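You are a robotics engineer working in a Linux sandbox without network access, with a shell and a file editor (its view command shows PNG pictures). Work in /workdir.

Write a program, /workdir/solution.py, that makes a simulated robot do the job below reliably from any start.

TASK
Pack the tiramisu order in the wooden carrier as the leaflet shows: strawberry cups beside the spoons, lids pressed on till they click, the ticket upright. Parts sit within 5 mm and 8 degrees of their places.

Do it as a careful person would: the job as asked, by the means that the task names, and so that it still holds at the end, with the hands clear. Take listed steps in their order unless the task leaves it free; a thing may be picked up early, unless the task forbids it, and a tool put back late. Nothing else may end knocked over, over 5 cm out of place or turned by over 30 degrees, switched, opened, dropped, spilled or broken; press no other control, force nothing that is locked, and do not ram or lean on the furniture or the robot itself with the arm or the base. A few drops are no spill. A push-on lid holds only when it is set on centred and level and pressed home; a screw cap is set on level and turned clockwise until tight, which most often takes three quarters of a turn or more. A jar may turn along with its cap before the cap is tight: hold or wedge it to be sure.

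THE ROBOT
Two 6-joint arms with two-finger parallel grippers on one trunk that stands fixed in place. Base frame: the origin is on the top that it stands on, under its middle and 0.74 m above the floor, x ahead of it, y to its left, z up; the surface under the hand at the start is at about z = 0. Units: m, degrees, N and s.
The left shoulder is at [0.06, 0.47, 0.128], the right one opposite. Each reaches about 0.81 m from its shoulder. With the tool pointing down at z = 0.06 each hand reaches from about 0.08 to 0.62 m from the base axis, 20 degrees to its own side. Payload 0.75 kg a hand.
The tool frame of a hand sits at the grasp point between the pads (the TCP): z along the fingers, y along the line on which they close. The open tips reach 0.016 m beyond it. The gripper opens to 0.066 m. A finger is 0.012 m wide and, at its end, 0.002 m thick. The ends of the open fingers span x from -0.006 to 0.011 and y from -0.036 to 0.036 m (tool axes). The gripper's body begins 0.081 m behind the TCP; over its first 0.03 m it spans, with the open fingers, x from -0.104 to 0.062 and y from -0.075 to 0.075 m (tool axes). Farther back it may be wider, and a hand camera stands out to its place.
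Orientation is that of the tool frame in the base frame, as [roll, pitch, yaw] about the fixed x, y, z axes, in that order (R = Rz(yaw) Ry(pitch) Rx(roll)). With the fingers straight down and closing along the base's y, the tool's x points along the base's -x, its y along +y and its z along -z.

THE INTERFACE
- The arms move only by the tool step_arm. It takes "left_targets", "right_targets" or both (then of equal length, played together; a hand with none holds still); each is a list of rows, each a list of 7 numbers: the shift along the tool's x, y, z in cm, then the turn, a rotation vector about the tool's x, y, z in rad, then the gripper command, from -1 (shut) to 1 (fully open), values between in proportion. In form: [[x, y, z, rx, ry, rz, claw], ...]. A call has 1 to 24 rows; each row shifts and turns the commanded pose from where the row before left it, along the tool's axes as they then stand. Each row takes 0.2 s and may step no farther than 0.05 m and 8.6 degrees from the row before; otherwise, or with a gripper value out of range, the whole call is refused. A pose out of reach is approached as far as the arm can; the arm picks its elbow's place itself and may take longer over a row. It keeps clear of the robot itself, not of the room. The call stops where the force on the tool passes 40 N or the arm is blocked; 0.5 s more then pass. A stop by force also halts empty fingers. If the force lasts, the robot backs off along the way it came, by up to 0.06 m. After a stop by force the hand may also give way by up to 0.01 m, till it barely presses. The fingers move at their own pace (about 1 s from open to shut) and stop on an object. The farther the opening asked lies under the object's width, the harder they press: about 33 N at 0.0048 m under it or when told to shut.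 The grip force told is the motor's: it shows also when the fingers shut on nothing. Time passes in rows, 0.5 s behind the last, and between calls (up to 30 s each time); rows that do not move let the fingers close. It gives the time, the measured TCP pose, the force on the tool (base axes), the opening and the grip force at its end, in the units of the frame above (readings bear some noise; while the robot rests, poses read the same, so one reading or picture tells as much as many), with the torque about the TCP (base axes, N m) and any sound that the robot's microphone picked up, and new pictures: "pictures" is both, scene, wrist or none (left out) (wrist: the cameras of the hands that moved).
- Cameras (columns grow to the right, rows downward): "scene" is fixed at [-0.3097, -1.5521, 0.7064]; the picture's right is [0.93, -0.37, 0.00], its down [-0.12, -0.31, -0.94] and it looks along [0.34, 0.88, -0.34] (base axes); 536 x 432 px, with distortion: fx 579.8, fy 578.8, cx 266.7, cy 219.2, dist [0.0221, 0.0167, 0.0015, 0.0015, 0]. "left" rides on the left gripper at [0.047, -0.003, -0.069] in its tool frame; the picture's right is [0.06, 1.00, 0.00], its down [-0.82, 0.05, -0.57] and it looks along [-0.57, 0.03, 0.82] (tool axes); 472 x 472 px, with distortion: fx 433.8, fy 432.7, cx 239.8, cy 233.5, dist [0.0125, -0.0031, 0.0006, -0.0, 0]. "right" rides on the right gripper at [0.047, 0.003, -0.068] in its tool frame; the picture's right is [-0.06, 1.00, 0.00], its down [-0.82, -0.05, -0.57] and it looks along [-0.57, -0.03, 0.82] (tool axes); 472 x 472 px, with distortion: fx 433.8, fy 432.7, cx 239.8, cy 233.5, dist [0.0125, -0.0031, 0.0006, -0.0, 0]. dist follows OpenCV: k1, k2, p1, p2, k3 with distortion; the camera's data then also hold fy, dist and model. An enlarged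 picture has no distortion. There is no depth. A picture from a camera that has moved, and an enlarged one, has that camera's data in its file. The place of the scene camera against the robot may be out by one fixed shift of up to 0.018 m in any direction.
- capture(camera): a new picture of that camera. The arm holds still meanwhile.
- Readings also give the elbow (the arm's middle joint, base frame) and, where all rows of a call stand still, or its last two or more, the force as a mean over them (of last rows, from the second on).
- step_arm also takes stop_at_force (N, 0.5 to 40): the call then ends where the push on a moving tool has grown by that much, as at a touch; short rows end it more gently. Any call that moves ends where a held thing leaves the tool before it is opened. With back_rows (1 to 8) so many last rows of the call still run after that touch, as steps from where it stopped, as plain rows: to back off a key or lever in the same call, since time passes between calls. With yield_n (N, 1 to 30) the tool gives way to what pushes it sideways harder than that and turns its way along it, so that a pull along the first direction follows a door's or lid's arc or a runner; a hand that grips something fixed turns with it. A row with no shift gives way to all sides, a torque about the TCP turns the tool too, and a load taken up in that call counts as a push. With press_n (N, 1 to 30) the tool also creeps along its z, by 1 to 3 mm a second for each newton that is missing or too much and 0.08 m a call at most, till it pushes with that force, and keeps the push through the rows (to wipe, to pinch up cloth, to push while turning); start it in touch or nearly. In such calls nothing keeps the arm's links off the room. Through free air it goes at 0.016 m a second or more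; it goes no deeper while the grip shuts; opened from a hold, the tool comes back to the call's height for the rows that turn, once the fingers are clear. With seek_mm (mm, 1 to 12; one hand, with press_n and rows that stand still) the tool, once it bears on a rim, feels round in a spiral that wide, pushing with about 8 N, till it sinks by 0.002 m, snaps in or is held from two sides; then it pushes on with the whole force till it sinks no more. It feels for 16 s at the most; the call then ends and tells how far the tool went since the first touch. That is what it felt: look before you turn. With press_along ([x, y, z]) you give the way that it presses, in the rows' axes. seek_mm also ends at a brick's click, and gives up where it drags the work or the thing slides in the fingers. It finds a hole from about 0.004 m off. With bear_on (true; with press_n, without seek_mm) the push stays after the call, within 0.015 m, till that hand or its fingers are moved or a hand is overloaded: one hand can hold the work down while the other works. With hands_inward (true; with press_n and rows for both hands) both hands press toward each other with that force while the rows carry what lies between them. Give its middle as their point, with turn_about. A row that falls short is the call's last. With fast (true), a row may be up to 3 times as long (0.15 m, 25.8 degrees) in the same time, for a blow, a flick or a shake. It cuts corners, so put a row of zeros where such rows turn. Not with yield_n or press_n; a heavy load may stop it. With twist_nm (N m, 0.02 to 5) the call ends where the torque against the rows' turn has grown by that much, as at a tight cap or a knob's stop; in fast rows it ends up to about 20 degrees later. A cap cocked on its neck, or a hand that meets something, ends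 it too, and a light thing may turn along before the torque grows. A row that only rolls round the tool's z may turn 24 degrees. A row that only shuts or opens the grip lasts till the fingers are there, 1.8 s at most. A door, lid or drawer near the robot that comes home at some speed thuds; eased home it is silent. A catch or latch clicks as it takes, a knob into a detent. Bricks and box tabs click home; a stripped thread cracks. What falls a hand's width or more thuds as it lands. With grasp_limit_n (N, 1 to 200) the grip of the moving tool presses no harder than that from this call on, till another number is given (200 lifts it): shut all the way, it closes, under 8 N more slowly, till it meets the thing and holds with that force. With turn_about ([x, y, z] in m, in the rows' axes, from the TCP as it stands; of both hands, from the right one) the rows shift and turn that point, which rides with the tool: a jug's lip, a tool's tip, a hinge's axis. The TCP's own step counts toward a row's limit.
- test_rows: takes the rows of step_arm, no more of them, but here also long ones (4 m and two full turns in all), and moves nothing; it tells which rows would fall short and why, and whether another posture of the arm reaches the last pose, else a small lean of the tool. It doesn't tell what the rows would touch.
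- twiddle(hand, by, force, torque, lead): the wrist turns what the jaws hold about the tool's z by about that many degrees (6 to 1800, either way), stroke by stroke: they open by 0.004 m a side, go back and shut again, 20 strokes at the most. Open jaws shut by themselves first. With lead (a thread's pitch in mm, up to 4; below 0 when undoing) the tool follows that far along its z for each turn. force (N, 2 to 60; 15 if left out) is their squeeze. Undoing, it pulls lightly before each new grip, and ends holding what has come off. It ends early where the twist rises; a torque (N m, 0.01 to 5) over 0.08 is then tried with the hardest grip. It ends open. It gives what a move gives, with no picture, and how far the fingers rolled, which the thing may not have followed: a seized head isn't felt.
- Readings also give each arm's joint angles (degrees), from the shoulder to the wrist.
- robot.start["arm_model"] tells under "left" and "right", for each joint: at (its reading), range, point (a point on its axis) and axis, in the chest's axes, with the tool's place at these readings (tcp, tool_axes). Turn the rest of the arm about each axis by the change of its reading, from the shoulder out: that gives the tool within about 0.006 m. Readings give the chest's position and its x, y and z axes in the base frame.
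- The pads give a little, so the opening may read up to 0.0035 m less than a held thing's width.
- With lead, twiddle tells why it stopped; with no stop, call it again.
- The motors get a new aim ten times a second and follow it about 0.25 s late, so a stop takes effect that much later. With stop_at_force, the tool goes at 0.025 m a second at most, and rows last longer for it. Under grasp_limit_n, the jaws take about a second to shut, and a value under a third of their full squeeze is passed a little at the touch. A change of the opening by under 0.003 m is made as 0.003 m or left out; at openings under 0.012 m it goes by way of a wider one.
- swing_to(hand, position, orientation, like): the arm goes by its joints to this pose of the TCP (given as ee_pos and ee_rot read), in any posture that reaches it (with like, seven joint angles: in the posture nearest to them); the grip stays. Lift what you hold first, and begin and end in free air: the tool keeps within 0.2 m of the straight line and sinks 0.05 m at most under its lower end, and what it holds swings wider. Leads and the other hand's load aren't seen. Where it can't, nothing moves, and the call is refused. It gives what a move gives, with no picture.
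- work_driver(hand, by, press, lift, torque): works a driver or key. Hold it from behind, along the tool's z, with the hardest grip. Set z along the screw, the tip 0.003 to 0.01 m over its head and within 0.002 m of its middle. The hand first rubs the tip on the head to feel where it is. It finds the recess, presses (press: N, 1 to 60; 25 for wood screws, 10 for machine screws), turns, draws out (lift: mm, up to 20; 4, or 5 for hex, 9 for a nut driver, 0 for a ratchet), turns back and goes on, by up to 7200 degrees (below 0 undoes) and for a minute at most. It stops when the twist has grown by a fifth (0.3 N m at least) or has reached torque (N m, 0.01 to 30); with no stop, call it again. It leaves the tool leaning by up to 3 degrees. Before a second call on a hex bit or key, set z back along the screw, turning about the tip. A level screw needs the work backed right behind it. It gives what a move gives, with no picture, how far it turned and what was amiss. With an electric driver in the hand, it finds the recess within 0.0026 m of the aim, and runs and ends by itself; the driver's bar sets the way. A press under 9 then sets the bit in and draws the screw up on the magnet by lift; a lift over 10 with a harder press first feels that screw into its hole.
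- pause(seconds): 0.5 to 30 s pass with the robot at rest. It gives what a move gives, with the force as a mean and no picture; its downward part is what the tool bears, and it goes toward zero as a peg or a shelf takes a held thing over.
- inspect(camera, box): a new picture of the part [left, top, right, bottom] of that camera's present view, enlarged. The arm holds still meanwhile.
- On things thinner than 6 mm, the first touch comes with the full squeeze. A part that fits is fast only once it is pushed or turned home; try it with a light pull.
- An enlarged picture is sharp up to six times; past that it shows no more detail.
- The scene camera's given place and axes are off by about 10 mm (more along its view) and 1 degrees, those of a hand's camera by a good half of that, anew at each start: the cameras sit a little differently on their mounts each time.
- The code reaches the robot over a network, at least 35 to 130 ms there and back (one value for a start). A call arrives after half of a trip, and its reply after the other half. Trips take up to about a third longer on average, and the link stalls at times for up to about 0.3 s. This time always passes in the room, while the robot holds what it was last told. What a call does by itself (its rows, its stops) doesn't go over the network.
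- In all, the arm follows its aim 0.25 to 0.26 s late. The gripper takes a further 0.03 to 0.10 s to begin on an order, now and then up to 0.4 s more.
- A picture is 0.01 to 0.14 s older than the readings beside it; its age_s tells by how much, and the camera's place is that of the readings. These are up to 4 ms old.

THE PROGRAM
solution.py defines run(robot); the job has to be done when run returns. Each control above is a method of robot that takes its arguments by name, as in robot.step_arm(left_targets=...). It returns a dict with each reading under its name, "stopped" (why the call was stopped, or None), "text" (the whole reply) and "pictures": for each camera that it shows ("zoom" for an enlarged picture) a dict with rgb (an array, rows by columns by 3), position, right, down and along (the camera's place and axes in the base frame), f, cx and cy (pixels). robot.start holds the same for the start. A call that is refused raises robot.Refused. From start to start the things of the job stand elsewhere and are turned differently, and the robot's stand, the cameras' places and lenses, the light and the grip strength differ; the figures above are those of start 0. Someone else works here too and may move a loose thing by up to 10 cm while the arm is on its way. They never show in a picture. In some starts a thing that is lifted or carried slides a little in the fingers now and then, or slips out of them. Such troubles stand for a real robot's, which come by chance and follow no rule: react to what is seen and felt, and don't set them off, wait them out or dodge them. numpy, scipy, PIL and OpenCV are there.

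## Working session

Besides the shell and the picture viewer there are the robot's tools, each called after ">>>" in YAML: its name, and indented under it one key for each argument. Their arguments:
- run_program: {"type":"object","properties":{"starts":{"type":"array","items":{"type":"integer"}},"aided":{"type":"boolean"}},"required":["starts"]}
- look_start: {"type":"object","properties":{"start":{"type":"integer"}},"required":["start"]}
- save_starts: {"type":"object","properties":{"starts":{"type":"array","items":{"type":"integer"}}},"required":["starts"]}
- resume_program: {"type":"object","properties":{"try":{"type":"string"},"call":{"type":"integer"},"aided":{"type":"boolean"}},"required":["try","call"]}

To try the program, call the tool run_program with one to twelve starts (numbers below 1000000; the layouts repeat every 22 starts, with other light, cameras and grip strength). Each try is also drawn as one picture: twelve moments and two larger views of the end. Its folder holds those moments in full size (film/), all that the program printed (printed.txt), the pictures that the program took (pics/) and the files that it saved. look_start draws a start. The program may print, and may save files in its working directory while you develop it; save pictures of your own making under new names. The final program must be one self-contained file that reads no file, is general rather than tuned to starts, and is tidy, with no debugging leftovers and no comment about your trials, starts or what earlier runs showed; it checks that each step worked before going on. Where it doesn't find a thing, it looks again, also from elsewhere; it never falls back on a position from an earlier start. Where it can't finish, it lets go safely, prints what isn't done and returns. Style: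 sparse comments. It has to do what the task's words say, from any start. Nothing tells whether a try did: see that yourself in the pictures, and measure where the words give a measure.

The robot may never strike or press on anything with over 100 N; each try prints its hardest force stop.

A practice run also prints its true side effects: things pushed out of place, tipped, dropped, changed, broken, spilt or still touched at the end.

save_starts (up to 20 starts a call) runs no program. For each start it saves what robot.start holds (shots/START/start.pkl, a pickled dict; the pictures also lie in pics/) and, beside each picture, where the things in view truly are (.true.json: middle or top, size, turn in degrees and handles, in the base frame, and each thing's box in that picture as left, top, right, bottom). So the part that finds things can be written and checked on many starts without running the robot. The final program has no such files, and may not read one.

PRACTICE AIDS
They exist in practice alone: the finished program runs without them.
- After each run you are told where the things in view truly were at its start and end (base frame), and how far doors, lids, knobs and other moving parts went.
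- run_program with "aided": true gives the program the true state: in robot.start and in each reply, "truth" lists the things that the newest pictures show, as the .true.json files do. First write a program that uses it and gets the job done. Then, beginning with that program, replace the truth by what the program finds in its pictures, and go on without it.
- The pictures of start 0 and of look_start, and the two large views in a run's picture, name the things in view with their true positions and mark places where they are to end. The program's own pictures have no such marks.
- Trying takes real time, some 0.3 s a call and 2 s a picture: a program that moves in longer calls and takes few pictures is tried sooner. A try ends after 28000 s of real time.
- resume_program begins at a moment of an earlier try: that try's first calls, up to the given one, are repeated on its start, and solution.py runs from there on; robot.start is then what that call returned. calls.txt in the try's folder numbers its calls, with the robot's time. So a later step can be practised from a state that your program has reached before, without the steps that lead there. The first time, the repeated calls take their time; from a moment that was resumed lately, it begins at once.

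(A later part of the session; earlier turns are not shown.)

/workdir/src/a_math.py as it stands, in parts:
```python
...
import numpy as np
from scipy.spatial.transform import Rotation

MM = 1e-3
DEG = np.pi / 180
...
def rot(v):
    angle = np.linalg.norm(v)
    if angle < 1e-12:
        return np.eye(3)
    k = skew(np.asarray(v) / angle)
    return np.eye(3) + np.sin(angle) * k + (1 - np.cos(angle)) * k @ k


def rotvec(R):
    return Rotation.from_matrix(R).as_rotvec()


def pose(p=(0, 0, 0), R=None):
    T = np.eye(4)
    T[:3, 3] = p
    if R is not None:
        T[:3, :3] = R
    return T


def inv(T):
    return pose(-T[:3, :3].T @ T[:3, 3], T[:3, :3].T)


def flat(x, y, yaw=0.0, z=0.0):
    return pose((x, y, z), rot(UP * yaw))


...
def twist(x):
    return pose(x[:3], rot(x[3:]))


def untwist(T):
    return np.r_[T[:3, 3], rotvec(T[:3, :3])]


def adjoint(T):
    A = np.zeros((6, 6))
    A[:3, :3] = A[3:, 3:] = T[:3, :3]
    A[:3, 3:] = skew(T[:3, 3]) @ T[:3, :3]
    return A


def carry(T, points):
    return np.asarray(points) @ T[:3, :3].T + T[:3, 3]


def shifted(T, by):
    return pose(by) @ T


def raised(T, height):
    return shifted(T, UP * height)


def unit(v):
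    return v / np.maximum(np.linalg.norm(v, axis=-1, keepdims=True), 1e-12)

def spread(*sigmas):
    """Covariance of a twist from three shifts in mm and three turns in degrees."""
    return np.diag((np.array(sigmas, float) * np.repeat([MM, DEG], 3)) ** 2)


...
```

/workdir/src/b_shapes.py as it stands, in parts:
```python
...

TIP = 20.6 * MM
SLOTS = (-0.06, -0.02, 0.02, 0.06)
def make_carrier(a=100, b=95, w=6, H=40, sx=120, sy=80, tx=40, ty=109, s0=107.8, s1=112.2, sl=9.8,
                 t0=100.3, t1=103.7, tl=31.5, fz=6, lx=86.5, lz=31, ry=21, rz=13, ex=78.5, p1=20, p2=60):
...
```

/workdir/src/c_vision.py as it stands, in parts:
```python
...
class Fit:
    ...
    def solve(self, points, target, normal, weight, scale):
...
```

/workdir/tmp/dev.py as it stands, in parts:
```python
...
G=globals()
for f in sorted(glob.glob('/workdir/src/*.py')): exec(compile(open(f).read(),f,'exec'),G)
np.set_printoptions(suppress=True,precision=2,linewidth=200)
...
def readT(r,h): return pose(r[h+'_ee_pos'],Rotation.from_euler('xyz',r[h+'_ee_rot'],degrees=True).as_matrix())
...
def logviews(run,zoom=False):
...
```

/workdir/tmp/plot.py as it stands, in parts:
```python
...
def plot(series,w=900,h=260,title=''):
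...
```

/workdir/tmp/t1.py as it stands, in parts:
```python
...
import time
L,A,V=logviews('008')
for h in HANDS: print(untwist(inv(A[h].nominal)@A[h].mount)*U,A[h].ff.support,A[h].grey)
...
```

View /workdir/tmp/m.png

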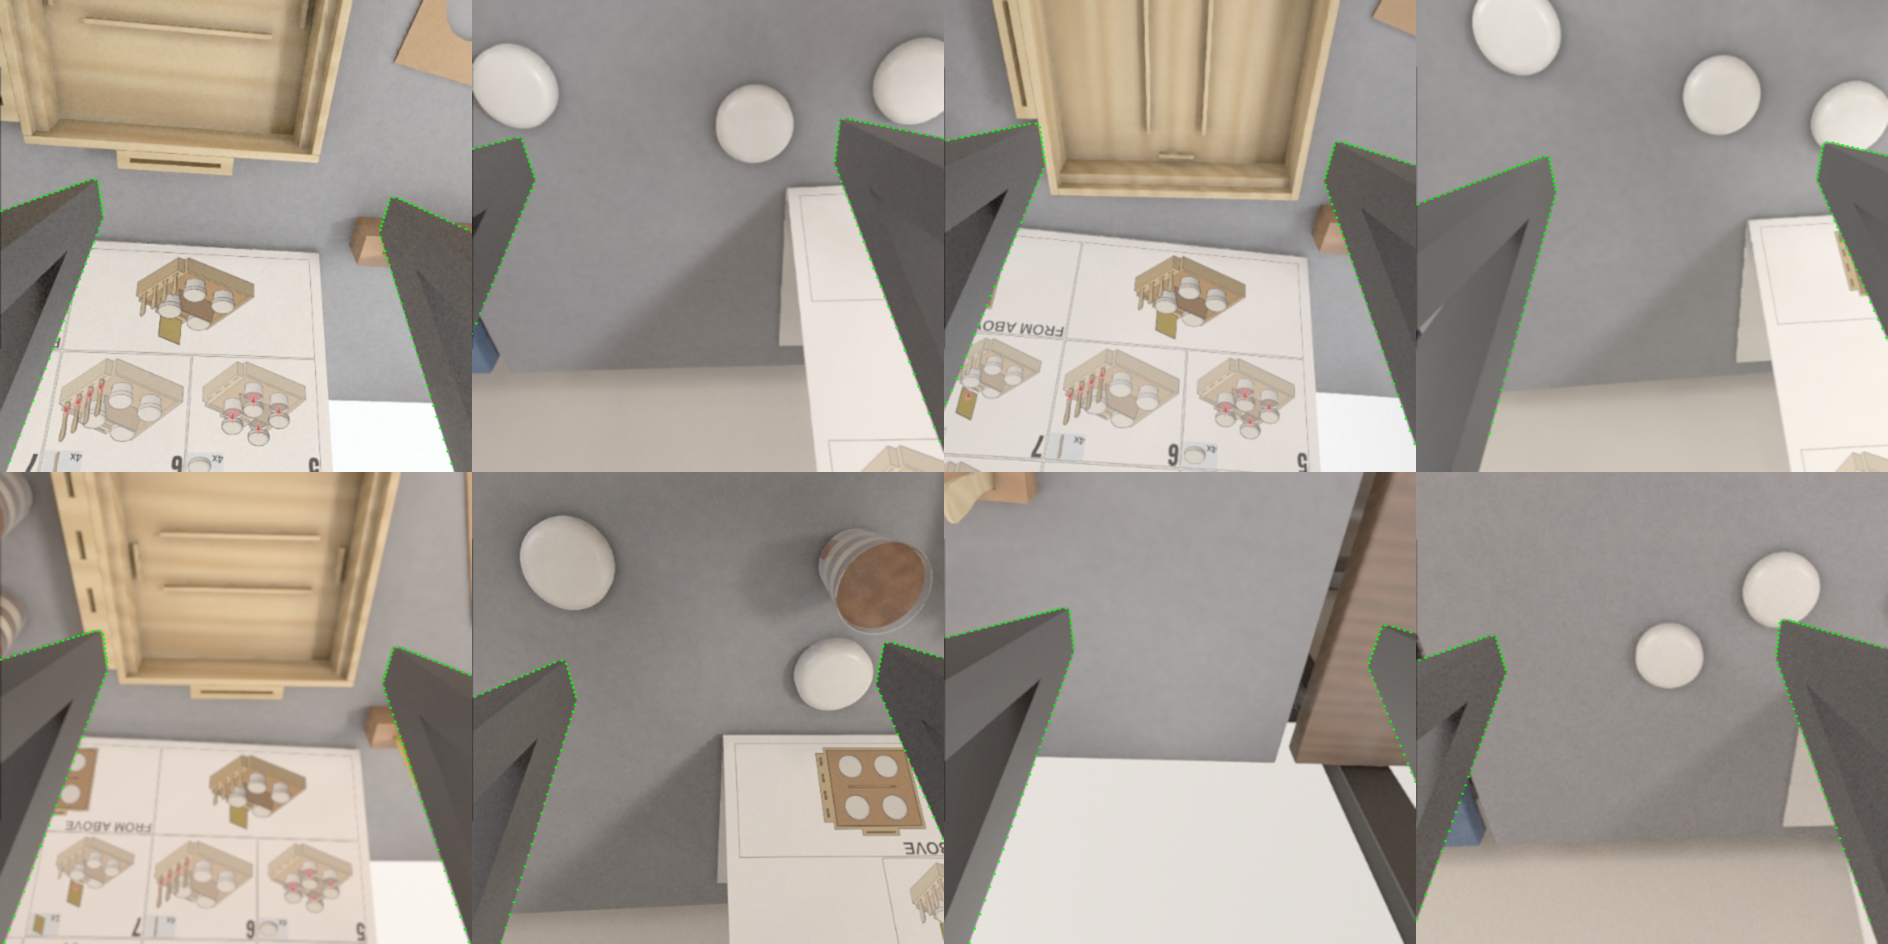

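```bash
cd /workdir; cat > tmp/t3.py <<'E'
exec(open('/workdir/tmp/dev.py').read())
from scipy.optimize import least_squares
L,A,V=logviews('008')
def R1(ax,a): return rot(np.eye(3)[ax]*a)
def chain(q,S,geo):
    up,fo,ha=geo
    R=R1(2,q[0]); e=S+R@R1(1,q[1])@[up,0,0]; Rf=R@R1(1,q[1]+q[2]); w=e+Rf@[fo,0,0]
    Rt=Rf@R1(0,q[3])@R1(1,q[4])@R1(0,q[5]); t=w+Rt@[ha,0,0]
    axes=np.array([UP,R[:,1],R[:,1],Rf[:,0],(Rf@R1(0,q[3]))[:,1],Rt[:,0]]); pts=np.array([S,S,e,w,w,w])
    return pose(t,Rt@R1(1,np.pi/2)),axes,pts
def ik(T,S,geo):
    up,fo,ha=geo; w=T[:3,3]-T[:3,2]*ha-S; psi=np.arctan2(w[1],w[0]); d=np.linalg.norm(w)
    el=np.arccos((d*d-up*up-fo*fo)/(2*up*fo)); sh=-np.arctan2(w[2],np.hypot(*w[:2]))-np.arctan2(fo*np.sin(el),up+fo*np.cos(el))
    N=(R1(2,psi)@R1(1,sh+el)).T@T[:3,:3]@R1(1,-np.pi/2)
    return np.array([psi,sh,el,np.arctan2(N[1,0],-N[2,0]),np.arccos(N[0,0]),np.arctan2(N[0,1],N[0,2])])
geo=(.3059,.3,.2)
if __name__=='__main__':
  C=make_carrier(); W=flat(.36,.068,-175*DEG)@pose((-.01,-.007,0)); D={h:[] for h in HANDS}
  for v in V[2:]:
    M=inv(v.read@v.arm.mount)@W; B=adjoint(inv(M))
    f=Fit(v,C,M,B@spread(15,15,15,3,3,3)@B.T,50); f=Fit(v,C,f.M,B@spread(15,15,15,3,3,3)@B.T,5)
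    S=np.array([.06,.47 if v.h=='left' else -.47,.128]); q=ik(v.read,S,geo)
    assert np.abs(chain(q,S,geo)[0]-v.read).max()<1e-6
    D[v.h].append(dict(q=q,M=f.M,info=f.info,n=f.count,sup=f.support,jq=v.q,S=S,mount=v.arm.mount,nom=v.arm.nominal,mc=v.arm.ff.cov))
  pickle.dump(D,open('tmp/d008.pkl','wb'))
  for h in HANDS:
    for d in D[h][:4]: print(d['q']/DEG,d['jq']/DEG)
E
python3 tmp/t3.py; cat > tmp/t4.py <<'E'
__name__='x'
exec(open('/workdir/tmp/t3.py').read().replace("L,A,V=logviews('008')",""))
D=pickle.load(open('tmp/d008.pkl','rb'))
def torque(q,S):
    T,ax,pt=chain(q,S,geo); e,w=pt[2],pt[3]
    masses=[((S+e)/2+(e-S)*.15,.79,1),((e+w)/2,.74,2),(w+T[:3,2]*.08,.8,5)]
    return np.array([sum(ax[j]@np.cross(p-pt[j],[0,0,-9.81*m]) for p,m,k in masses if k>=j) for j in range(6)])
def go(use,verbose=False):
  names=dict(off=(6,2*DEG),sag=(6,1*DEG),back=(6,.5*DEG),base=(6,np.repeat([3*MM,.5*DEG],3)),mount=(6,np.repeat([1*MM,.4*DEG],3)),mountz=(3,10*MM),geo=(3,2*MM),gain=(6,.01),scale=(1,.02))
  def unpack(x):
    P={};i=3
    for h in HANDS:
      P[h]={}
      for n,(k,s) in names.items():
        if n in use: P[h][n]=x[i:i+k]*s;i+=k
        else: P[h][n]=np.zeros(k)
    return P,i
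  for h in HANDS:
    for i,d in enumerate(D[h]): d['tau']=torque(d['q'],d['S']); d['dir']=np.sign(d['q']-D[h][max(i-1,0)]['q'])
  def res(x,raw=False):
    P,n=unpack(x); W=flat(.36+x[0]*MM,.068+x[1]*MM,-175*DEG+x[2]*.3*DEG)@pose((-.01,-.007,0)); out=[x]; R=[]
    for h in HANDS:
      p=P[h]
      for d in D[h][1:]:
        if d['n']<100 or d['sup']<.9: continue
        T=pose(d['S'])@twist(p['base'])@pose(-d['S'])@chain(d['q']+p['off']+p['sag']*d['tau']+p['back']*d['dir']+p['gain']*d['q'],d['S'],np.array(geo)+p['geo'])[0]
        X=twist(p['mount'])@pose(p['mountz'])@d['mount']
        M=d['M'].copy(); M[2,3]*=1+p['scale'][0]
        e=untwist(inv(T)@W@inv(M)@inv(X)); B=adjoint(X@M)
        cov=B@np.linalg.inv(d['info'])@B.T+spread(.3,.3,.3,.1,.1,.1)
        out.append(np.linalg.solve(np.linalg.cholesky(cov),e)); R.append(e*U)
    return np.array(R) if raw else np.concatenate(out)
  n=unpack(np.zeros(200))[1]
  r=least_squares(res,np.zeros(n),loss='soft_l1',f_scale=2); R=res(r.x,True)
  print(use,'cost %.0f'%r.cost,R[:20].std(0),R[-20:].std(0),r.x[:3])
  if verbose:
    P,_=unpack(r.x)
    for h in HANDS:
      for k in use: print('  ',h,k,P[h][k]*(U if k in('base','mount') else 1000 if k in('geo','mountz','gain','scale') else 1/DEG))
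  return R
go(['off','mount'],1); go(['off','mount','sag'],1); go(['off','mount','sag','back'],1); R=go(['off','mount','sag','back','base','mountz','geo','scale'],1)
E
python3 tmp/t4.py
```

```text
[-55.32 -60.44  71.35  -0.54  80.81 -17.23] [55.3 18.4 82.5  0.6 80.9 17.2]
[-63.57 -69.27  71.7    8.94  82.78 -58.78] [63.5  9.5 82.9 -8.9 82.8 58.7]
[-53.61 -52.27  41.74  -7.45 109.25 -38.57] [ 53.6  26.6  52.9   7.5 109.3  38.5]
[-37.36 -73.67  82.88 -17.45  71.23  60.64] [ 37.4   5.1  94.1  17.5  71.3 -60.7]
[ 64.13 -46.85  30.1   -2.34 103.08  27.43] [ 64.1  32.   41.3  -2.3 103.1  27.4]
[ 74.   -51.87  59.28 -17.06  71.12  53.21] [ 74.   26.9  70.5 -17.1  71.1  53.2]
[ 59.08 -48.96  37.43   0.56  92.84  -6.22] [59.1 29.9 48.6  0.5 92.9 -6.3]
[ 63.49 -56.55  58.09  -6.53  72.9   19.81] [63.5 22.3 69.2 -6.5 73.  19.7]
['off', 'mount'] cost 48 [0.36 0.53 0.3  0.13 0.12 0.07] [0.26 0.34 0.41 0.06 0.08 0.05] [ 3.33  1.37 -0.97]
   left off [ 0.33  0.01  0.1  -0.45 -0.77 -2.39]
   left mount [ 0.83  0.11 -4.34 -0.23 -0.26 -0.08]
   right off [-0.83 -0.43  0.25  2.25 -0.7   0.19]
   right mount [ 0.9  -0.09 -4.17 -0.28  0.05  0.01]
['off', 'mount', 'sag'] cost 43 [0.38 0.53 0.27 0.13 0.13 0.07] [0.29 0.34 0.33 0.05 0.09 0.05] [ 2.11  1.16 -0.8 ]
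   left off [ 0.22 -0.25  0.57 -0.45 -0.78 -2.55]
   left mount [ 0.93 -0.14 -3.91 -0.25 -0.24 -0.09]
   left sag [-0.    0.02 -0.1   0.08  0.25 -0.  ]
   right off [-0.75 -1.03  0.62  2.24 -0.71  0.22]
   right mount [ 1.   -0.05 -3.7  -0.28  0.02  0.01]
   right sag [ 0.    0.05 -0.04  0.44  0.09  0.  ]
['off', 'mount', 'sag', 'back'] cost 40 [0.38 0.53 0.26 0.12 0.12 0.07] [0.29 0.32 0.32 0.05 0.09 0.06] [ 2.01  1.15 -0.75]
   left off [ 0.21 -0.28  0.52 -0.45 -0.73 -2.58]
   left mount [ 0.87 -0.17 -3.56 -0.25 -0.24 -0.09]
   left sag [ 0.    0.02 -0.1   0.24  0.31 -0.  ]
   left back [ 0.02  0.01  0.01  0.02 -0.    0.  ]
   right off [-0.75 -1.11  0.51  2.25 -0.7   0.21]
   right mount [ 0.79  0.   -3.38 -0.28  0.02  0.01]
   right sag [-0.    0.06  0.    0.54  0.12  0.  ]
   right back [ 0.02  0.   -0.01  0.01 -0.01  0.  ]
['off', 'mount', 'sag', 'back', 'base', 'mountz', 'geo', 'scale'] cost 18 [0.2  0.47 0.12 0.11 0.08 0.06] [0.2  0.23 0.29 0.05 0.08 0.04] [ 0.31  0.14 -0.36]
   left off [ 0.16  0.28  0.35 -0.58 -0.9  -2.74]
   left mount [ 0.   -0.   -0.04 -0.11 -0.23 -0.09]
   left sag [-0.   -0.02 -0.08 -0.12  0.12 -0.  ]
   left back [ 0.01  0.01  0.    0.01  0.   -0.  ]
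   left base [-1.94  0.6   0.78  0.16 -0.25  0.01]
   left mountz [ 0.35 -0.04 -3.87]
   left geo [-0.17  0.07 -0.18]
   left scale [-1.96]
   right off [-0.57 -0.23 -0.14  2.17 -0.82  0.21]
   right mount [ 0.    0.   -0.04 -0.22  0.01  0.01]
   right sag [-0.    0.    0.08 -0.01 -0.08 -0.  ]
   right back [ 0.01  0.   -0.01 -0.   -0.    0.  ]
   right base [-0.88 -1.99  1.85  0.03  0.17 -0.04]
   right mountz [ 0.33  0.05 -3.67]
   right geo [-0.5  -1.   -0.17]
   right scale [-3.3]
```

```bash
cd /workdir; cat > tmp/t5.py <<'E'
__name__='x'
exec(open('/workdir/tmp/t4.py').read().split('def go(')[0])
import matplotlib; matplotlib.use('Agg')
E
python3 tmp/t5.py 2>&1 | tail -1; cat tmp/plot.py; cat > tmp/t5.py <<'E'
__name__='x'
exec(open('/workdir/tmp/t4.py').read().split('def go(')[0])
for run in ('008',):
  L=pickle.load(open(glob.glob(f'/workdir/runs/{run}*/log.pkl')[0],'rb'))
  for h in HANDS:
    S=np.array([.06,.47 if h=='left' else -.47,.128]); cmd=readT(L[0][2],h); rec=[]; 
    for i,(n,k,r) in enumerate(L):
        if n=='step_arm' and h+'_targets' in k:
            path=[ik(cmd,S,geo)]
            for row in k[h+'_targets']: cmd=cmd@twist(np.r_[np.array(row[:3])/100,row[3:6]]); path.append(ik(cmd,S,geo))
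            if L[i+1][0]=='pause':
                q=ik(readT(r,h),S,geo); q2=ik(readT(L[i+1][2],h),S,geo)
                rec.append((path[-1]-q,path[-1]-q2,path[-1]-path[max(-3,-len(path))],torque(q,S),path[-1]-path[-2]))
    e,e2,d,t,d1=map(np.array,zip(*rec))
    for j in range(6):
        ok=(np.abs(d[:,j])>1.5*DEG)&(d1[:,j]*d[:,j]>0); s=np.sign(d[ok,j]); 
        for nm,E in (('end',e),('+.5',e2)):
            A=np.c_[np.ones(ok.sum()),s,t[ok,j],s*np.abs(t[ok,j])]; c=np.linalg.lstsq(A.T@A+np.diag([1e-6,1e-6,.01,.01]),A.T@E[ok,j]/DEG,rcond=None)[0]
            print(h,j,nm,ok.sum(),'g,b,g/tau,b/tau',c,'res %.3f'%(A@c-E[ok,j]/DEG).std(),'tau %.1f..%.1f'%(t[:,j].min(),t[:,j].max()),'mean+ %.2f mean- %.2f'%(E[ok,j][s>0].mean()/DEG,E[ok,j][s<0].mean()/DEG))
E
python3 tmp/t5.py
```

```text
ModuleNotFoundError: No module named 'matplotlib'
import numpy as np, cv2
def plot(series,w=900,h=260,title=''):
    im=np.full((h,w,3),255,np.uint8)
    xs=np.concatenate([np.asarray(s[0],float) for s in series]); ys=np.concatenate([np.asarray(s[1],float) for s in series])
    x0,x1,y0,y1=xs.min(),xs.max(),ys.min(),ys.max()+1e-9
    cols=[(200,0,0),(0,0,220),(0,150,0),(0,140,255),(150,0,150),(100,100,100)]
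    P=lambda x,y:(int(45+(x-x0)/(x1-x0+1e-12)*(w-55)),int(h-15-(y-y0)/(y1-y0)*(h-30)))
    for y in np.linspace(y0,y1,5):
        cv2.line(im,P(x0,y),P(x1,y),(225,225,225)); cv2.putText(im,'%.2f'%y,(0,P(x0,y)[1]),0,0.38,(0,0,0))
    for x in np.linspace(x0,x1,5): cv2.putText(im,'%.3g'%x,(P(x,y0)[0]-20,h-2),0,0.38,(0,0,0))
    for s,c in zip(series,cols):
        pts=[P(x,y) for x,y in zip(s[0],s[1])]
        if len(s)<3: cv2.polylines(im,[np.array(pts)],False,c,1,cv2.LINE_AA)
        for p in pts: cv2.circle(im,p,2,c,-1)
    cv2.putText(im,title,(60,12),0,0.5,(0,0,0))
    return im
left 0 end 16 g,b,g/tau,b/tau [-0.06  0.13  0.    0.  ] res 0.143 tau 0.0..0.0 mean+ 0.07 mean- -0.19
left 0 +.5 16 g,b,g/tau,b/tau [-0.07  0.05  0.    0.  ] res 0.113 tau 0.0..0.0 mean+ -0.02 mean- -0.12
left 1 end 19 g,b,g/tau,b/tau [ 0.67  0.89 -0.11  0.04] res 0.172 tau 3.1..7.4 mean+ 1.10 mean- -0.97
left 1 +.5 19 g,b,g/tau,b/tau [ 0.69  0.51 -0.12  0.08] res 0.170 tau 3.1..7.4 mean+ 0.91 mean- -0.79
left 2 end 19 g,b,g/tau,b/tau [-5.36 -4.3   1.46  1.44] res 0.320 tau 3.3..3.7 mean+ 0.51 mean- -0.99
left 2 +.5 19 g,b,g/tau,b/tau [-3.08 -2.26  0.81  0.76] res 0.264 tau 3.3..3.7 mean+ 0.18 mean- -0.66
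left 3 end 13 g,b,g/tau,b/tau [ 0.09  0.15 -0.2   0.2 ] res 0.158 tau -0.2..0.2 mean+ 0.27 mean- -0.10
left 3 +.5 13 g,b,g/tau,b/tau [ 0.08  0.04 -0.05  0.05] res 0.140 tau -0.2..0.2 mean+ 0.14 mean- 0.03
left 4 end 19 g,b,g/tau,b/tau [ 0.18  0.28 -0.97  1.16] res 0.225 tau -0.1..0.2 mean+ 0.54 mean- -0.34
left 4 +.5 19 g,b,g/tau,b/tau [ 0.12  0.17 -0.52  0.13] res 0.168 tau -0.1..0.2 mean+ 0.31 mean- -0.11
left 5 end 23 g,b,g/tau,b/tau [-0.09  0.34 -0.   -0.  ] res 0.212 tau -0.0..0.0 mean+ 0.25 mean- -0.43
left 5 +.5 23 g,b,g/tau,b/tau [-0.08  0.22 -0.   -0.  ] res 0.210 tau -0.0..0.0 mean+ 0.14 mean- -0.30Traceback (most recent call last):
  File "/workdir/tmp/t5.py", line 11, in <module>
    if L[i+1][0]=='pause':
       ~^^^^^
IndexError: list index out of range
```

```bash
cd /workdir; df -h . | tail -1; du -sh runs; python3 - <<'E'
import pickle,glob,numpy as np
L=pickle.load(open(glob.glob('runs/008*/log.pkl')[0],'rb'))
print(L[0][2]['arm_model']['left'].keys(), {k:v for k,v in L[0][2]['arm_model']['left'].items() if k in('tcp','tool_axes')})
print({k:v for k,v in L[0][2]['pictures']['left'].items() if k!='rgb'})
print(L[1][2]['text'])
print({k:v for k,v in L[1][2].items() if k not in('text',)})
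E
head -5 runs/008_start1/calls.txt; ls runs/008_start1/pics | head -5
```

```text
/dev/vda        252G  1.7G   80G   3% /
206M	runs
dict_keys(['at', 'range', 'point', 'axis', 'slides', 'tcp', 'tool_axes']) {'tcp': [0.3457, 0.0799, 0.1255], 'tool_axes': [[-1.0, 0.0011, 0.0081], [0.0012, 0.9999, 0.0121], [-0.0081, 0.0121, -0.9999]]}
{'position': array([0.3   , 0.0763, 0.3215]), 'right': array([-0.0581,  0.9982,  0.0129]), 'down': array([0.8214, 0.0405, 0.569 ]), 'along': array([ 0.5675,  0.0437, -0.8222]), 'f': 433.8, 'cx': 239.8, 'cy': 233.5, 'fy': 432.7, 'dist': array([ 0.0125, -0.0031,  0.0006, -0.    ,  0.    ]), 'model': 'radial', 'age_s': 0.051}
t: 1.8
left_ee_pos: [0.3002, 0.2996, 0.2478]
left_ee_rot: [-179.8, -0.6, 179.9]
left_wrist_force: [8.6, -7.2, 6.8]
left_moment: [0.26, 0.28, 0.04]
left_width: 0.066
left_finger_force: 0.1
left_joint angles: [35.0, -11.9, 0.0, 99.3, 0.5, 93.0, 34.9]
left_elbow: [0.057, 0.4721, 0.434]
right_ee_pos: [0.3754, -0.2766, 0.2472]
right_ee_rot: [-179.7, -0.6, -179.9]
right_wrist_force: [1.3, 2.8, 1.8]
right_moment: [-0.12, -0.01, 0.0]
right_width: 0.066
right_finger_force: 0.1
right_joint angles: [31.5, 2.6, 0.0, 83.3, 0.1, 94.8, 31.3]
right_elbow: [0.122, -0.432, 0.425]
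left joints allow a turn about the tool's z of: [210.0, -140.0]
chest position: [0.0, 0.0002, 0.128]
chest axes: [[1.0, 0.0, 0.0], [0.0, 1.0, 0.0], [0.0, 0.0, 1.0]]
{'stopped': None, 't': 1.8, 'left_ee_pos': [0.3002, 0.2996, 0.2478], 'left_ee_rot': [-179.8, -0.6, 179.9], 'left_wrist_force': [8.6, -7.2, 6.8], 'left_moment': [0.26, 0.28, 0.04], 'left_width': 0.066, 'left_finger_force': 0.1, 'left_joint angles': [35.0, -11.9, 0.0, 99.3, 0.5, 93.0, 34.9], 'left_elbow': [0.057, 0.4721, 0.434], 'right_ee_pos': [0.3754, -0.2766, 0.2472], 'right_ee_rot': [-179.7, -0.6, -179.9], 'right_wrist_force': [1.3, 2.8, 1.8], 'right_moment': [-0.12, -0.01, 0.0], 'right_width': 0.066, 'right_finger_force': 0.1, 'right_joint angles': [31.5, 2.6, 0.0, 83.3, 0.1, 94.8, 31.3], 'right_elbow': [0.122, -0.432, 0.425], "left joints allow a turn about the tool's z of": [210.0, -140.0], 'chest position': [0.0, 0.0002, 0.128], 'chest axes': [[1.0, 0.0, 0.0], [0.0, 1.0, 0.0], [0.0, 0.0, 1.0]], 'pictures': {}}
1 1.8 s step_arm
2 3.3 s step_arm
3 4.9 s pause
4 4.9 s inspect
5 5.0 s inspect
000_left.json
000_left.png
000_right.json
000_right.png
000_scene.json
```

```bash
cd /workdir; python3 - <<'E'
import re
s=open('src/a_math.py').read()
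s=s.replace('''def rotvec(R):''','''def about(axis, angle):
    """Rotations about a coordinate axis, one for each angle."""
    R = np.zeros(np.shape(angle) + (3, 3))
    i, j = (axis + 1) % 3, (axis + 2) % 3
    R[..., axis, axis] = 1
    R[..., i, i] = R[..., j, j] = np.cos(angle)
    R[..., j, i], R[..., i, j] = np.sin(angle), -np.sin(angle)
    return R


def rotvec(R):''')
s=s.replace('''    T = np.eye(4)
    T[:3, 3] = p
    if R is not None:
        T[:3, :3] = R
    return T
''','''    T = np.zeros(np.shape(p)[:-1] + (4, 4)) + np.eye(4)
    T[..., :3, 3] = p
    if R is not None:
        T[..., :3, :3] = R
    return T
''')
s=s.replace('''    return np.asarray(points) @ T[:3, :3].T + T[:3, 3]
''','''    return np.asarray(points) @ T[:3, :3].T + T[:3, 3]


def blend(A, B, shares):
    """Poses on the straight way from A to B."""
    turn = rotvec(A[:3, :3].T @ B[:3, :3])
    return np.array([pose(A[:3, 3] + (B[:3, 3] - A[:3, 3]) * s, A[:3, :3] @ rot(turn * s)) for s in shares])


def downward(p, heading, tilt=0.0):
    """The tool at p with its camera looking along the heading; tilt swings the fingers that way."""
    return pose(p, about(2, heading) @ about(1, np.pi - tilt))
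''')
s=s.replace("from scipy.spatial.transform import Rotation","from scipy.optimize import least_squares\nfrom scipy.spatial.transform import Rotation")
open('src/a_math.py','w').write(s)
s=open('src/b_shapes.py').read()
s=s.replace("TIP = 20.6 * MM","TIP = 16.8 * MM")
open('src/b_shapes.py','w').write(s)
E
cat > src/d_arm.py <<'E'

# ---------------------------------------------------------------- arms

JOINTS = [0, 1, 3, 4, 5, 6]
# joint offsets, shift of the arm's base, length and turn of the hand
ERROR_SIZES = np.r_[np.array([1, 1, 1, 2.5, 2.5, 2.5]) * DEG, [1.5 * MM] * 4, [0.4 * DEG] * 3]


def camera_pose(picture):
    axes = np.array([picture["right"], picture["down"], picture["along"]]).T
    return pose(picture["position"], Rotation.from_matrix(axes).as_matrix())


class Arm:
    """Kinematics, calibration and motion of one arm. Angles q are those that the motors read."""

    def __init__(self, robot, hand):
        self.robot, self.hand, start = robot, hand, robot.start
        model = start["arm_model"][hand]
        chest = np.array([0, 0, start["chest position"][2]]).round(3)
        points, axes = (np.array(model[key])[JOINTS] for key in ("point", "axis"))
        self.shoulder = points[1] + chest
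        self.upper, self.fore, self.palm = np.linalg.norm(
            [points[2] - points[1], points[4] - points[2], model["tcp"] - points[4]], axis=1)
        at = self.solve(pose(model["tcp"] + chest, np.array(model["tool_axes"]).T))
        signs = np.sign((axes * self.frames(at)[1]).sum(1))
        room = (np.array(model["range"]) - np.array(model["at"])[:, None])[JOINTS] * DEG
        self.limits = np.sort(at[:, None] + signs[:, None] * room)
        self.errors = np.zeros(len(ERROR_SIZES))
        self.friction = np.array([0.12, 0.85, 0.45, 0.12, 0.25, 0.25]) * DEG
        self.droop = np.zeros(6)
        self.claw, self.load, self.grey = 1.0, None, np.zeros(2)
        self.read(start)
        self.command = self.q
        self.mount = self.told_mount = inv(self.chain(self.q)) @ camera_pose(start["pictures"][hand])

    def read(self, reply):
        turn = Rotation.from_euler("xyz", reply[self.hand + "_ee_rot"], degrees=True)
        self.q = self.solve(pose(reply[self.hand + "_ee_pos"], turn.as_matrix()))
        self.width = reply[self.hand + "_width"]

    def frames(self, q):
        """Tool pose, joint axes, elbow and wrist."""
        waist = about(2, q[..., 0])
        fore = waist @ about(1, q[..., 1] + q[..., 2])
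        rolled = fore @ about(0, q[..., 3])
        hand = rolled @ about(1, q[..., 4]) @ about(0, q[..., 5])
        elbow = self.shoulder + self.upper * (waist @ about(1, q[..., 1]))[..., 0]
        wrist = elbow + self.fore * fore[..., 0]
        axes = [waist[..., 2], waist[..., 1], waist[..., 1], fore[..., 0], rolled[..., 1], hand[..., 0]]
        tool = pose(wrist + self.palm * hand[..., 0], hand @ about(1, np.pi / 2))
        return tool, np.stack(axes, -2), elbow, wrist

    def chain(self, q):
        return self.frames(q)[0]

    def solve(self, T):
        """Joint angles for a pose; the elbow is straight where it is out of reach."""
        x, y, z = np.moveaxis(T[..., :3, 3] - self.palm * T[..., :3, 2] - self.shoulder, -1, 0)
        cosine = (x * x + y * y + z * z - self.upper ** 2 - self.fore ** 2) / (2 * self.upper * self.fore)
        waist, elbow = np.arctan2(y, x), np.arccos(np.clip(cosine, -1, 1))
        shoulder = -np.arctan2(z, np.hypot(x, y)) - np.arctan2(
            self.fore * np.sin(elbow), self.upper + self.fore * np.cos(elbow))
        N = about(1, -shoulder - elbow) @ about(2, -waist) @ T[..., :3, :3] @ about(1, -np.pi / 2)
        return np.stack([waist, shoulder, elbow, np.arctan2(N[..., 1, 0], -N[..., 2, 0]),
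                         np.arccos(np.clip(N[..., 0, 0], -1, 1)), np.arctan2(N[..., 0, 1], N[..., 0, 2])], -1)

    def ends(self):
        return pose(self.errors[6:9]), twist(np.r_[0, 0, self.errors[9:]])

    def tool(self, q=None):
        """Where the tool truly is."""
        base, hand = self.ends()
        return base @ self.chain((self.q if q is None else q) + self.errors[:6]) @ hand

    def angles(self, T):
        base, hand = self.ends()
        return self.solve(inv(base) @ T @ inv(hand)) - self.errors[:6]

    def strain(self, q):
        """0 for an easy posture, 1 and more at a limit or a singularity."""
        room = np.minimum(q - self.limits[:, 0], self.limits[:, 1] - q).min(-1) / DEG
        elbow, roll, pitch = np.moveaxis(q[..., 2:5], -1, 0) / DEG
        return np.max([(16 - room) / 12, (50 - elbow) / 34, (40 - pitch) / 25, (np.abs(roll) - 70) / 60,
                       0 * room], axis=0)

    def send(self, commands, **options):
        """Plays joint commands as rows. Returns the last reply and whether all rows ran."""
        while True:
            rows, here = [], self.chain(self.command)
            for q in commands[:24]:
                step = untwist(inv(here) @ self.chain(q))
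                rows.append([*map(float, step[:3] * 100), *map(float, step[3:]), float(self.claw)])
                here = here @ twist(step)
            reply = self.robot.step_arm(**{self.hand + "_targets": rows}, **options)
            self.read(reply)
            whole = not reply["stopped"] and not any("out of reach" in key for key in reply)
            self.command = commands[:24][-1] if whole else self.q
            commands = commands[24:]
            if not whole or not len(commands):
                return reply, whole

    def paced(self, path, pace):
        """Rows' worth of a joint path, eased at both ends."""
        poses = self.chain(path)
        shift = np.linalg.norm(np.diff(poses[:, :3, 3], axis=0), axis=1)
        turn = Rotation.from_matrix(poses[:-1, :3, :3].transpose(0, 2, 1) @ poses[1:, :3, :3]).magnitude()
        done = np.r_[0, np.cumsum(np.maximum(shift / pace, turn / min(7 * DEG, 4 * pace)) + 1e-9)]
        for count in itertools.count(1):
            steps = np.minimum(np.minimum(np.arange(count) + 1, count - np.arange(count)) * 0.3, 1)
            if steps.sum() >= done[-1]:
                marks = np.cumsum(steps) / steps.sum() * done[-1]
                return np.array([np.interp(marks, done, joint) for joint in path.T]).T

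    def follow(self, path, pace=0.04, rest=0, **options):
        """Moves along a joint path, leading each joint by its friction and learning how much that is."""
        before = self.q
        points = self.paced(np.vstack([before, path]), pace)
        lead, commands, ways = self.command - before, [], np.zeros(6)
        last, turned = before, before
        for q in points:
            # a joint is led once it has a way to go from where it last turned
            going = np.abs(q - turned) > 0.03 * DEG
            ways = np.where(going, np.sign(q - turned), ways)
            turned = np.where(going, q, turned)
            lead = np.where(ways != 0, self.droop + ways * self.friction, lead)
            previous = commands[-1] if commands else self.command
            step = untwist(inv(self.chain(previous)) @ self.chain(q + lead))
            parts = int(max(np.linalg.norm(step[:3]) / 0.047, np.linalg.norm(step[3:]) / (8.2 * DEG))) + 1
            commands += list(np.linspace(previous, q + lead, parts + 1)[1:])
            last = q
        reply, whole = self.send(commands + commands[-1:] * rest, **options)
        self.ways, self.miss = ways, last - self.q
        return reply, whole
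E
cat > build.py <<'E'
import sys,glob
parts=sorted(glob.glob('/workdir/src/*.py'))+sys.argv[1:]
open('/workdir/solution.py','w').write('\n'.join(open(p).read().rstrip('\n')+'\n' for p in parts).replace('\n\n\n\n','\n\n\n'))
E
cat > tmp/x1.py <<'E'
import pickle
def run(robot):
    log=[]; rng=np.random.default_rng(1); np.set_printoptions(suppress=True,precision=2,linewidth=200)
    try:
      for h,sy in (('left',1),('right',-1)):
        a=Arm(robot,h); print(a.limits.T/DEG,a.upper,a.fore,a.palm)
        for p,hd,tilt in (((.33,.1*sy,.16),-50*sy,0),((.25,.3*sy,.16),0,0),((.42,-.05*sy,.18),-55*sy,25)):
            q0=a.angles(downward(p,hd*DEG,tilt*DEG)); a.follow(np.linspace(a.q,q0,20)[1:],rest=2)
            for rep in range(2):
              for amp in [1,1,1,1,1,1,-1,-1,-1,-1,-1,-1,-1,-1,1,1]:
                d=np.array([.12,.35,.25,.15,.2,.2])*DEG*amp*(np.array([1,1,-1,1,1,1]) if rep else 1)
                r,_=a.send([a.command+d,a.command+d]); log.append((h,p,r['t'],a.command.copy(),a.q.copy()))
            for i in range(3):
                r=robot.pause(seconds=1); a.read(r); log.append((h,p,r['t'],a.command.copy(),a.q.copy()))
        a.follow(np.linspace(a.q,a.angles(downward((.3,.4*sy,.25),0)),20)[1:])
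    finally: pickle.dump(log,open('log.pkl','wb'))
E
python3 build.py tmp/x1.py; python3 -c "import solution"
```

```text
(no output)
```

>>> run_program:
  starts: [0]

```text
start 0: the program ran to its end; ended at 246 s after 218 calls; force stops 0; side effects: none; picture: runs/009_start0/film.png
truly, at the start (base frame, m): wooden dessert carrier middle [0.331, 0.049, 0.02], turned -90.0 degrees; ice pack middle [0.249, 0.537, 0.012], turned -105.0 degrees; card pot holder middle [0.279, 0.31, 0.029], turned 170.0 degrees; coffee tiramisu cup middle [0.163, -0.015, 0.03], turned 14.0 degrees; strawberry tiramisu cup middle [0.238, -0.121, 0.03], turned 66.0 degrees; coffee tiramisu cup middle [0.345, -0.115, 0.03], turned -39.0 degrees; strawberry tiramisu cup middle [0.335, -0.212, 0.03], turned -148.0 degrees; wooden dessert spoon middle [0.502, 0.465, 0.053], turned -90.0 degrees; wooden dessert spoon middle [0.502, 0.425, 0.053], turned -90.0 degrees; wooden dessert spoon middle [0.497, 0.385, 0.053], turned -90.0 degrees; wooden dessert spoon middle [0.502, 0.345, 0.053], turned -90.0 degrees; order ticket middle [0.501, 0.265, 0.049], turned -90.0 degrees; domed lid middle [0.193, -0.303, 0.008], turned 133.0 degrees; domed lid middle [0.433, -0.426, 0.008], turned -30.0 degrees; domed lid middle [0.444, -0.147, 0.008], turned -82.0 degrees; domed lid middle [0.469, -0.259, 0.008], turned -108.0 degrees
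truly, at the end (base frame, m): wooden dessert carrier middle [0.331, 0.049, 0.02], turned -90.0 degrees; card pot holder middle [0.279, 0.31, 0.029], turned 170.0 degrees; strawberry tiramisu cup middle [0.238, -0.121, 0.03], turned 66.0 degrees; coffee tiramisu cup middle [0.345, -0.115, 0.03], turned -39.0 degrees; strawberry tiramisu cup middle [0.335, -0.212, 0.03], turned -148.0 degrees; wooden dessert spoon middle [0.502, 0.465, 0.053], turned -90.0 degrees; wooden dessert spoon middle [0.502, 0.425, 0.053], turned -90.0 degrees; wooden dessert spoon middle [0.497, 0.385, 0.053], turned -90.0 degrees; wooden dessert spoon middle [0.502, 0.345, 0.053], turned -90.0 degrees; order ticket middle [0.501, 0.265, 0.049], turned -90.0 degrees; domed lid middle [0.193, -0.303, 0.008], turned 133.0 degrees; domed lid middle [0.433, -0.426, 0.008], turned -30.0 degrees; domed lid middle [0.444, -0.147, 0.008], turned -82.0 degrees; domed lid middle [0.469, -0.259, 0.008], turned -108.0 degrees
[[-175.01 -182.8    -9.19 -174.97 -105.03 -175.04]
 [ 174.99   -8.8   166.81  175.03  125.97  174.96]] 0.30586645778836224 0.3000116831058417 0.199818517660401
[[-174.99 -182.79   -9.22 -175.03 -105.04 -174.95]
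 [ 175.01   -8.79  166.78  174.97  125.96  175.05]] 0.3058970741932652 0.3000366310969379 0.19981053525777864
```

```bash
cd /workdir; cat > tmp/t6.py <<'E'
import pickle,numpy as np,cv2,sys
sys.path.insert(0,'tmp'); from plot import plot
L=pickle.load(open('runs/009_start0/log.pkl','rb')); ims=[]
for k in (0,2,3):
    seg=L[35*k:35*k+35]; c=np.degrees([s[3] for s in seg]); q=np.degrees([s[4] for s in seg]); t=np.arange(35)
    ims.append(np.vstack([plot([(t,c[:,j]-c[0,j]),(t,q[:,j]-c[0,j])],w=560,h=170,title=f'{seg[0][0]} {seg[0][1]} j{j}') for j in range(6)]))
cv2.imwrite('tmp/m.png',np.hstack(ims))
E
python3 tmp/t6.py
```

```text
(no output)
```

View /workdir/tmp/m.png

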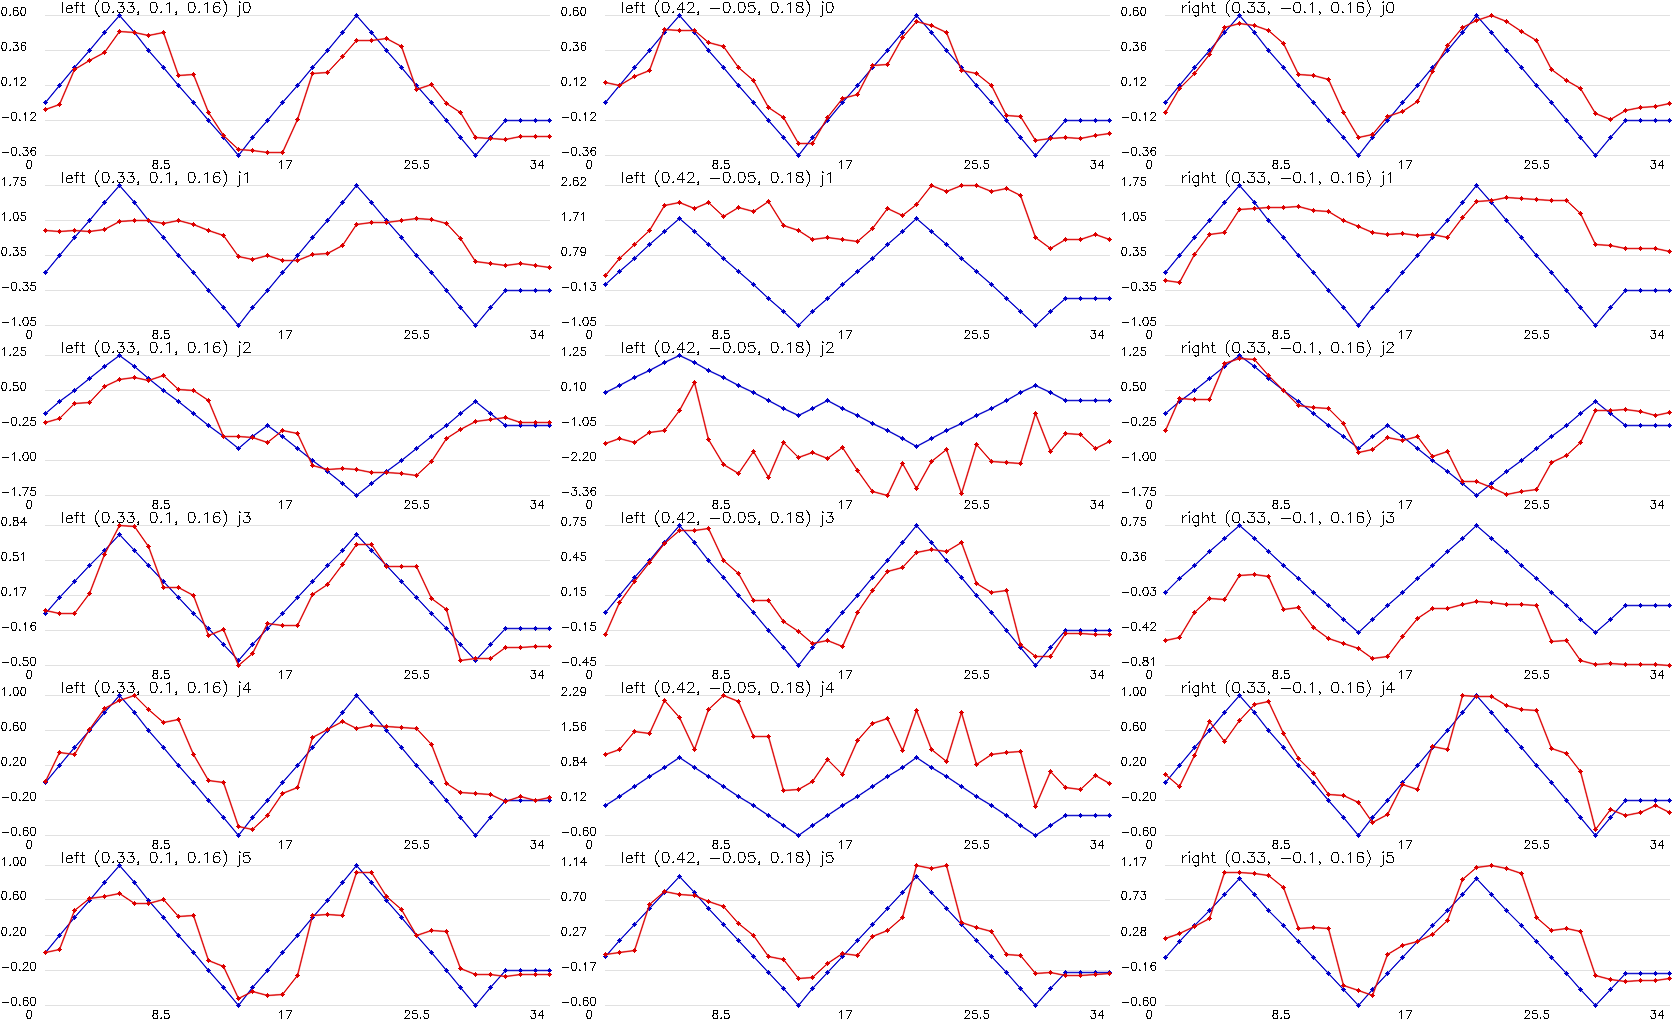

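```bash
cd /workdir; cat > tmp/x1.py <<'E'
import pickle,time
def run(robot):
    rng=np.random.default_rng(1); np.set_printoptions(suppress=True,precision=2,linewidth=200); log=[]
    K=np.array([.6,2.0,1.2,.7,.8,1.0])*DEG
    for h,sy in (('left',1),):
        a=Arm(robot,h)
        for p,hd,tilt in (((.36,.05*sy,.16),0,0),((.42,-.02*sy,.16),-55*sy,25)):
            q0=a.angles(downward(p,hd*DEG,tilt*DEG)); a.follow(np.linspace(a.q,q0,20)[1:],rest=2); T0=a.chain(q0); tip=[0,0,.07]
            for name,seq in (('step',[-1,-1,0,0]),('slow',[-1,-1,-.75,-.5,-.25,0,0]),('long',[-1.5,-1.5,-1.2,-.9,-.6,-.4,-.25,-.12,0,0]),('dither',[-1,1,-.8,.7,-.6,.5,-.4,.3,-.2,.1,0,0]),('dither2',[-1,-1,.8,.8,-.6,-.6,.45,.45,-.3,-.3,.15,.15,0,0])):
                E=[];Q=[]; t=time.time()
                for rep in range(9):
                    q1=q0+rng.uniform(-.3,.3,6)*DEG
                    r,_=a.send([q1+K*s for s in seq]); E.append((carry(a.chain(a.q),tip)-carry(a.chain(q1),tip))*1000); Q.append((a.q-q1)/DEG)
                E=np.array(E[1:]);Q=np.array(Q[1:]); print(p,name,'tip mean',E.mean(0),'sd',E.std(0),'q mean',Q.mean(0),'sd',Q.std(0),'%.1fs'%(time.time()-t))
E
python3 build.py tmp/x1.py
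```

```text
(no output)
```

>>> run_program:
  starts: [0]

```text
start 0: the program crashed; ended at 56 s after 29 calls; force stops 0; side effects: none; picture: runs/010_start0/film.png
truly, at the start (base frame, m): wooden dessert carrier middle [0.331, 0.049, 0.02], turned -90.0 degrees; ice pack middle [0.249, 0.537, 0.012], turned -105.0 degrees; card pot holder middle [0.279, 0.31, 0.029], turned 170.0 degrees; coffee tiramisu cup middle [0.163, -0.015, 0.03], turned 14.0 degrees; strawberry tiramisu cup middle [0.238, -0.121, 0.03], turned 66.0 degrees; coffee tiramisu cup middle [0.345, -0.115, 0.03], turned -39.0 degrees; strawberry tiramisu cup middle [0.335, -0.212, 0.03], turned -148.0 degrees; wooden dessert spoon middle [0.502, 0.465, 0.053], turned -90.0 degrees; wooden dessert spoon middle [0.502, 0.425, 0.053], turned -90.0 degrees; wooden dessert spoon middle [0.497, 0.385, 0.053], turned -90.0 degrees; wooden dessert spoon middle [0.502, 0.345, 0.053], turned -90.0 degrees; order ticket middle [0.501, 0.265, 0.049], turned -90.0 degrees; domed lid middle [0.193, -0.303, 0.008], turned 133.0 degrees; domed lid middle [0.433, -0.426, 0.008], turned -30.0 degrees; domed lid middle [0.444, -0.147, 0.008], turned -82.0 degrees; domed lid middle [0.469, -0.259, 0.008], turned -108.0 degrees
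truly, at the end (base frame, m): wooden dessert carrier middle [0.331, 0.049, 0.02], turned -90.0 degrees; ice pack middle [0.249, 0.537, 0.012], turned -105.0 degrees; card pot holder middle [0.279, 0.31, 0.029], turned 170.0 degrees; coffee tiramisu cup middle [0.163, -0.015, 0.03], turned 14.0 degrees; strawberry tiramisu cup middle [0.238, -0.121, 0.03], turned 66.0 degrees; coffee tiramisu cup middle [0.345, -0.115, 0.03], turned -39.0 degrees; strawberry tiramisu cup middle [0.335, -0.212, 0.03], turned -148.0 degrees; wooden dessert spoon middle [0.502, 0.465, 0.053], turned -90.0 degrees; wooden dessert spoon middle [0.497, 0.385, 0.053], turned -90.0 degrees; wooden dessert spoon middle [0.502, 0.345, 0.053], turned -90.0 degrees; order ticket middle [0.501, 0.265, 0.049], turned -90.0 degrees; domed lid middle [0.193, -0.303, 0.008], turned 133.0 degrees; domed lid middle [0.433, -0.426, 0.008], turned -30.0 degrees; domed lid middle [0.444, -0.147, 0.008], turned -82.0 degrees; domed lid middle [0.469, -0.259, 0.008], turned -108.0 degrees; leaflet middle [0.62, -0.022, 0.133], turned -90.0 degrees
(0.36, 0.05, 0.16) step tip mean [ 0.32 -3.47  6.7 ] sd [1.08 1.24 1.93] q mean [-0.12 -0.18 -0.97 -0.15  0.29 -0.11] sd [0.08 0.27 0.42 0.12 0.23 0.17] 5.5s
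(0.36, 0.05, 0.16) slow tip mean [-0.49 -3.22  5.56] sd [0.84 0.71 1.16] q mean [-0.2  -0.29 -0.56 -0.1   0.06 -0.12] sd [0.09 0.15 0.38 0.08 0.24 0.09] 7.9s
(0.36, 0.05, 0.16) long tip mean [-0.3  -3.24  6.9 ] sd [0.68 0.74 0.99] q mean [-0.21 -0.58 -0.31 -0.05 -0.16 -0.25] sd [0.07 0.19 0.25 0.1  0.19 0.18] 10.0s
Traceback (most recent call last):
  File "solution.py", line 580, in run
    r,_=a.send([q1+K*s for s in seq]); E.append((carry(a.chain(a.q),tip)-carry(a.chain(q1),tip))*1000); Q.append((a.q-q1)/DEG)
        ~~~~~~^^^^^^^^^^^^^^^^^^^^^^^
  File "solution.py", line 527, in send
    reply = self.robot.step_arm(**{self.hand + "_targets": rows}, **options)
Refused: row 2 steps farther than a row can; nothing moved
```

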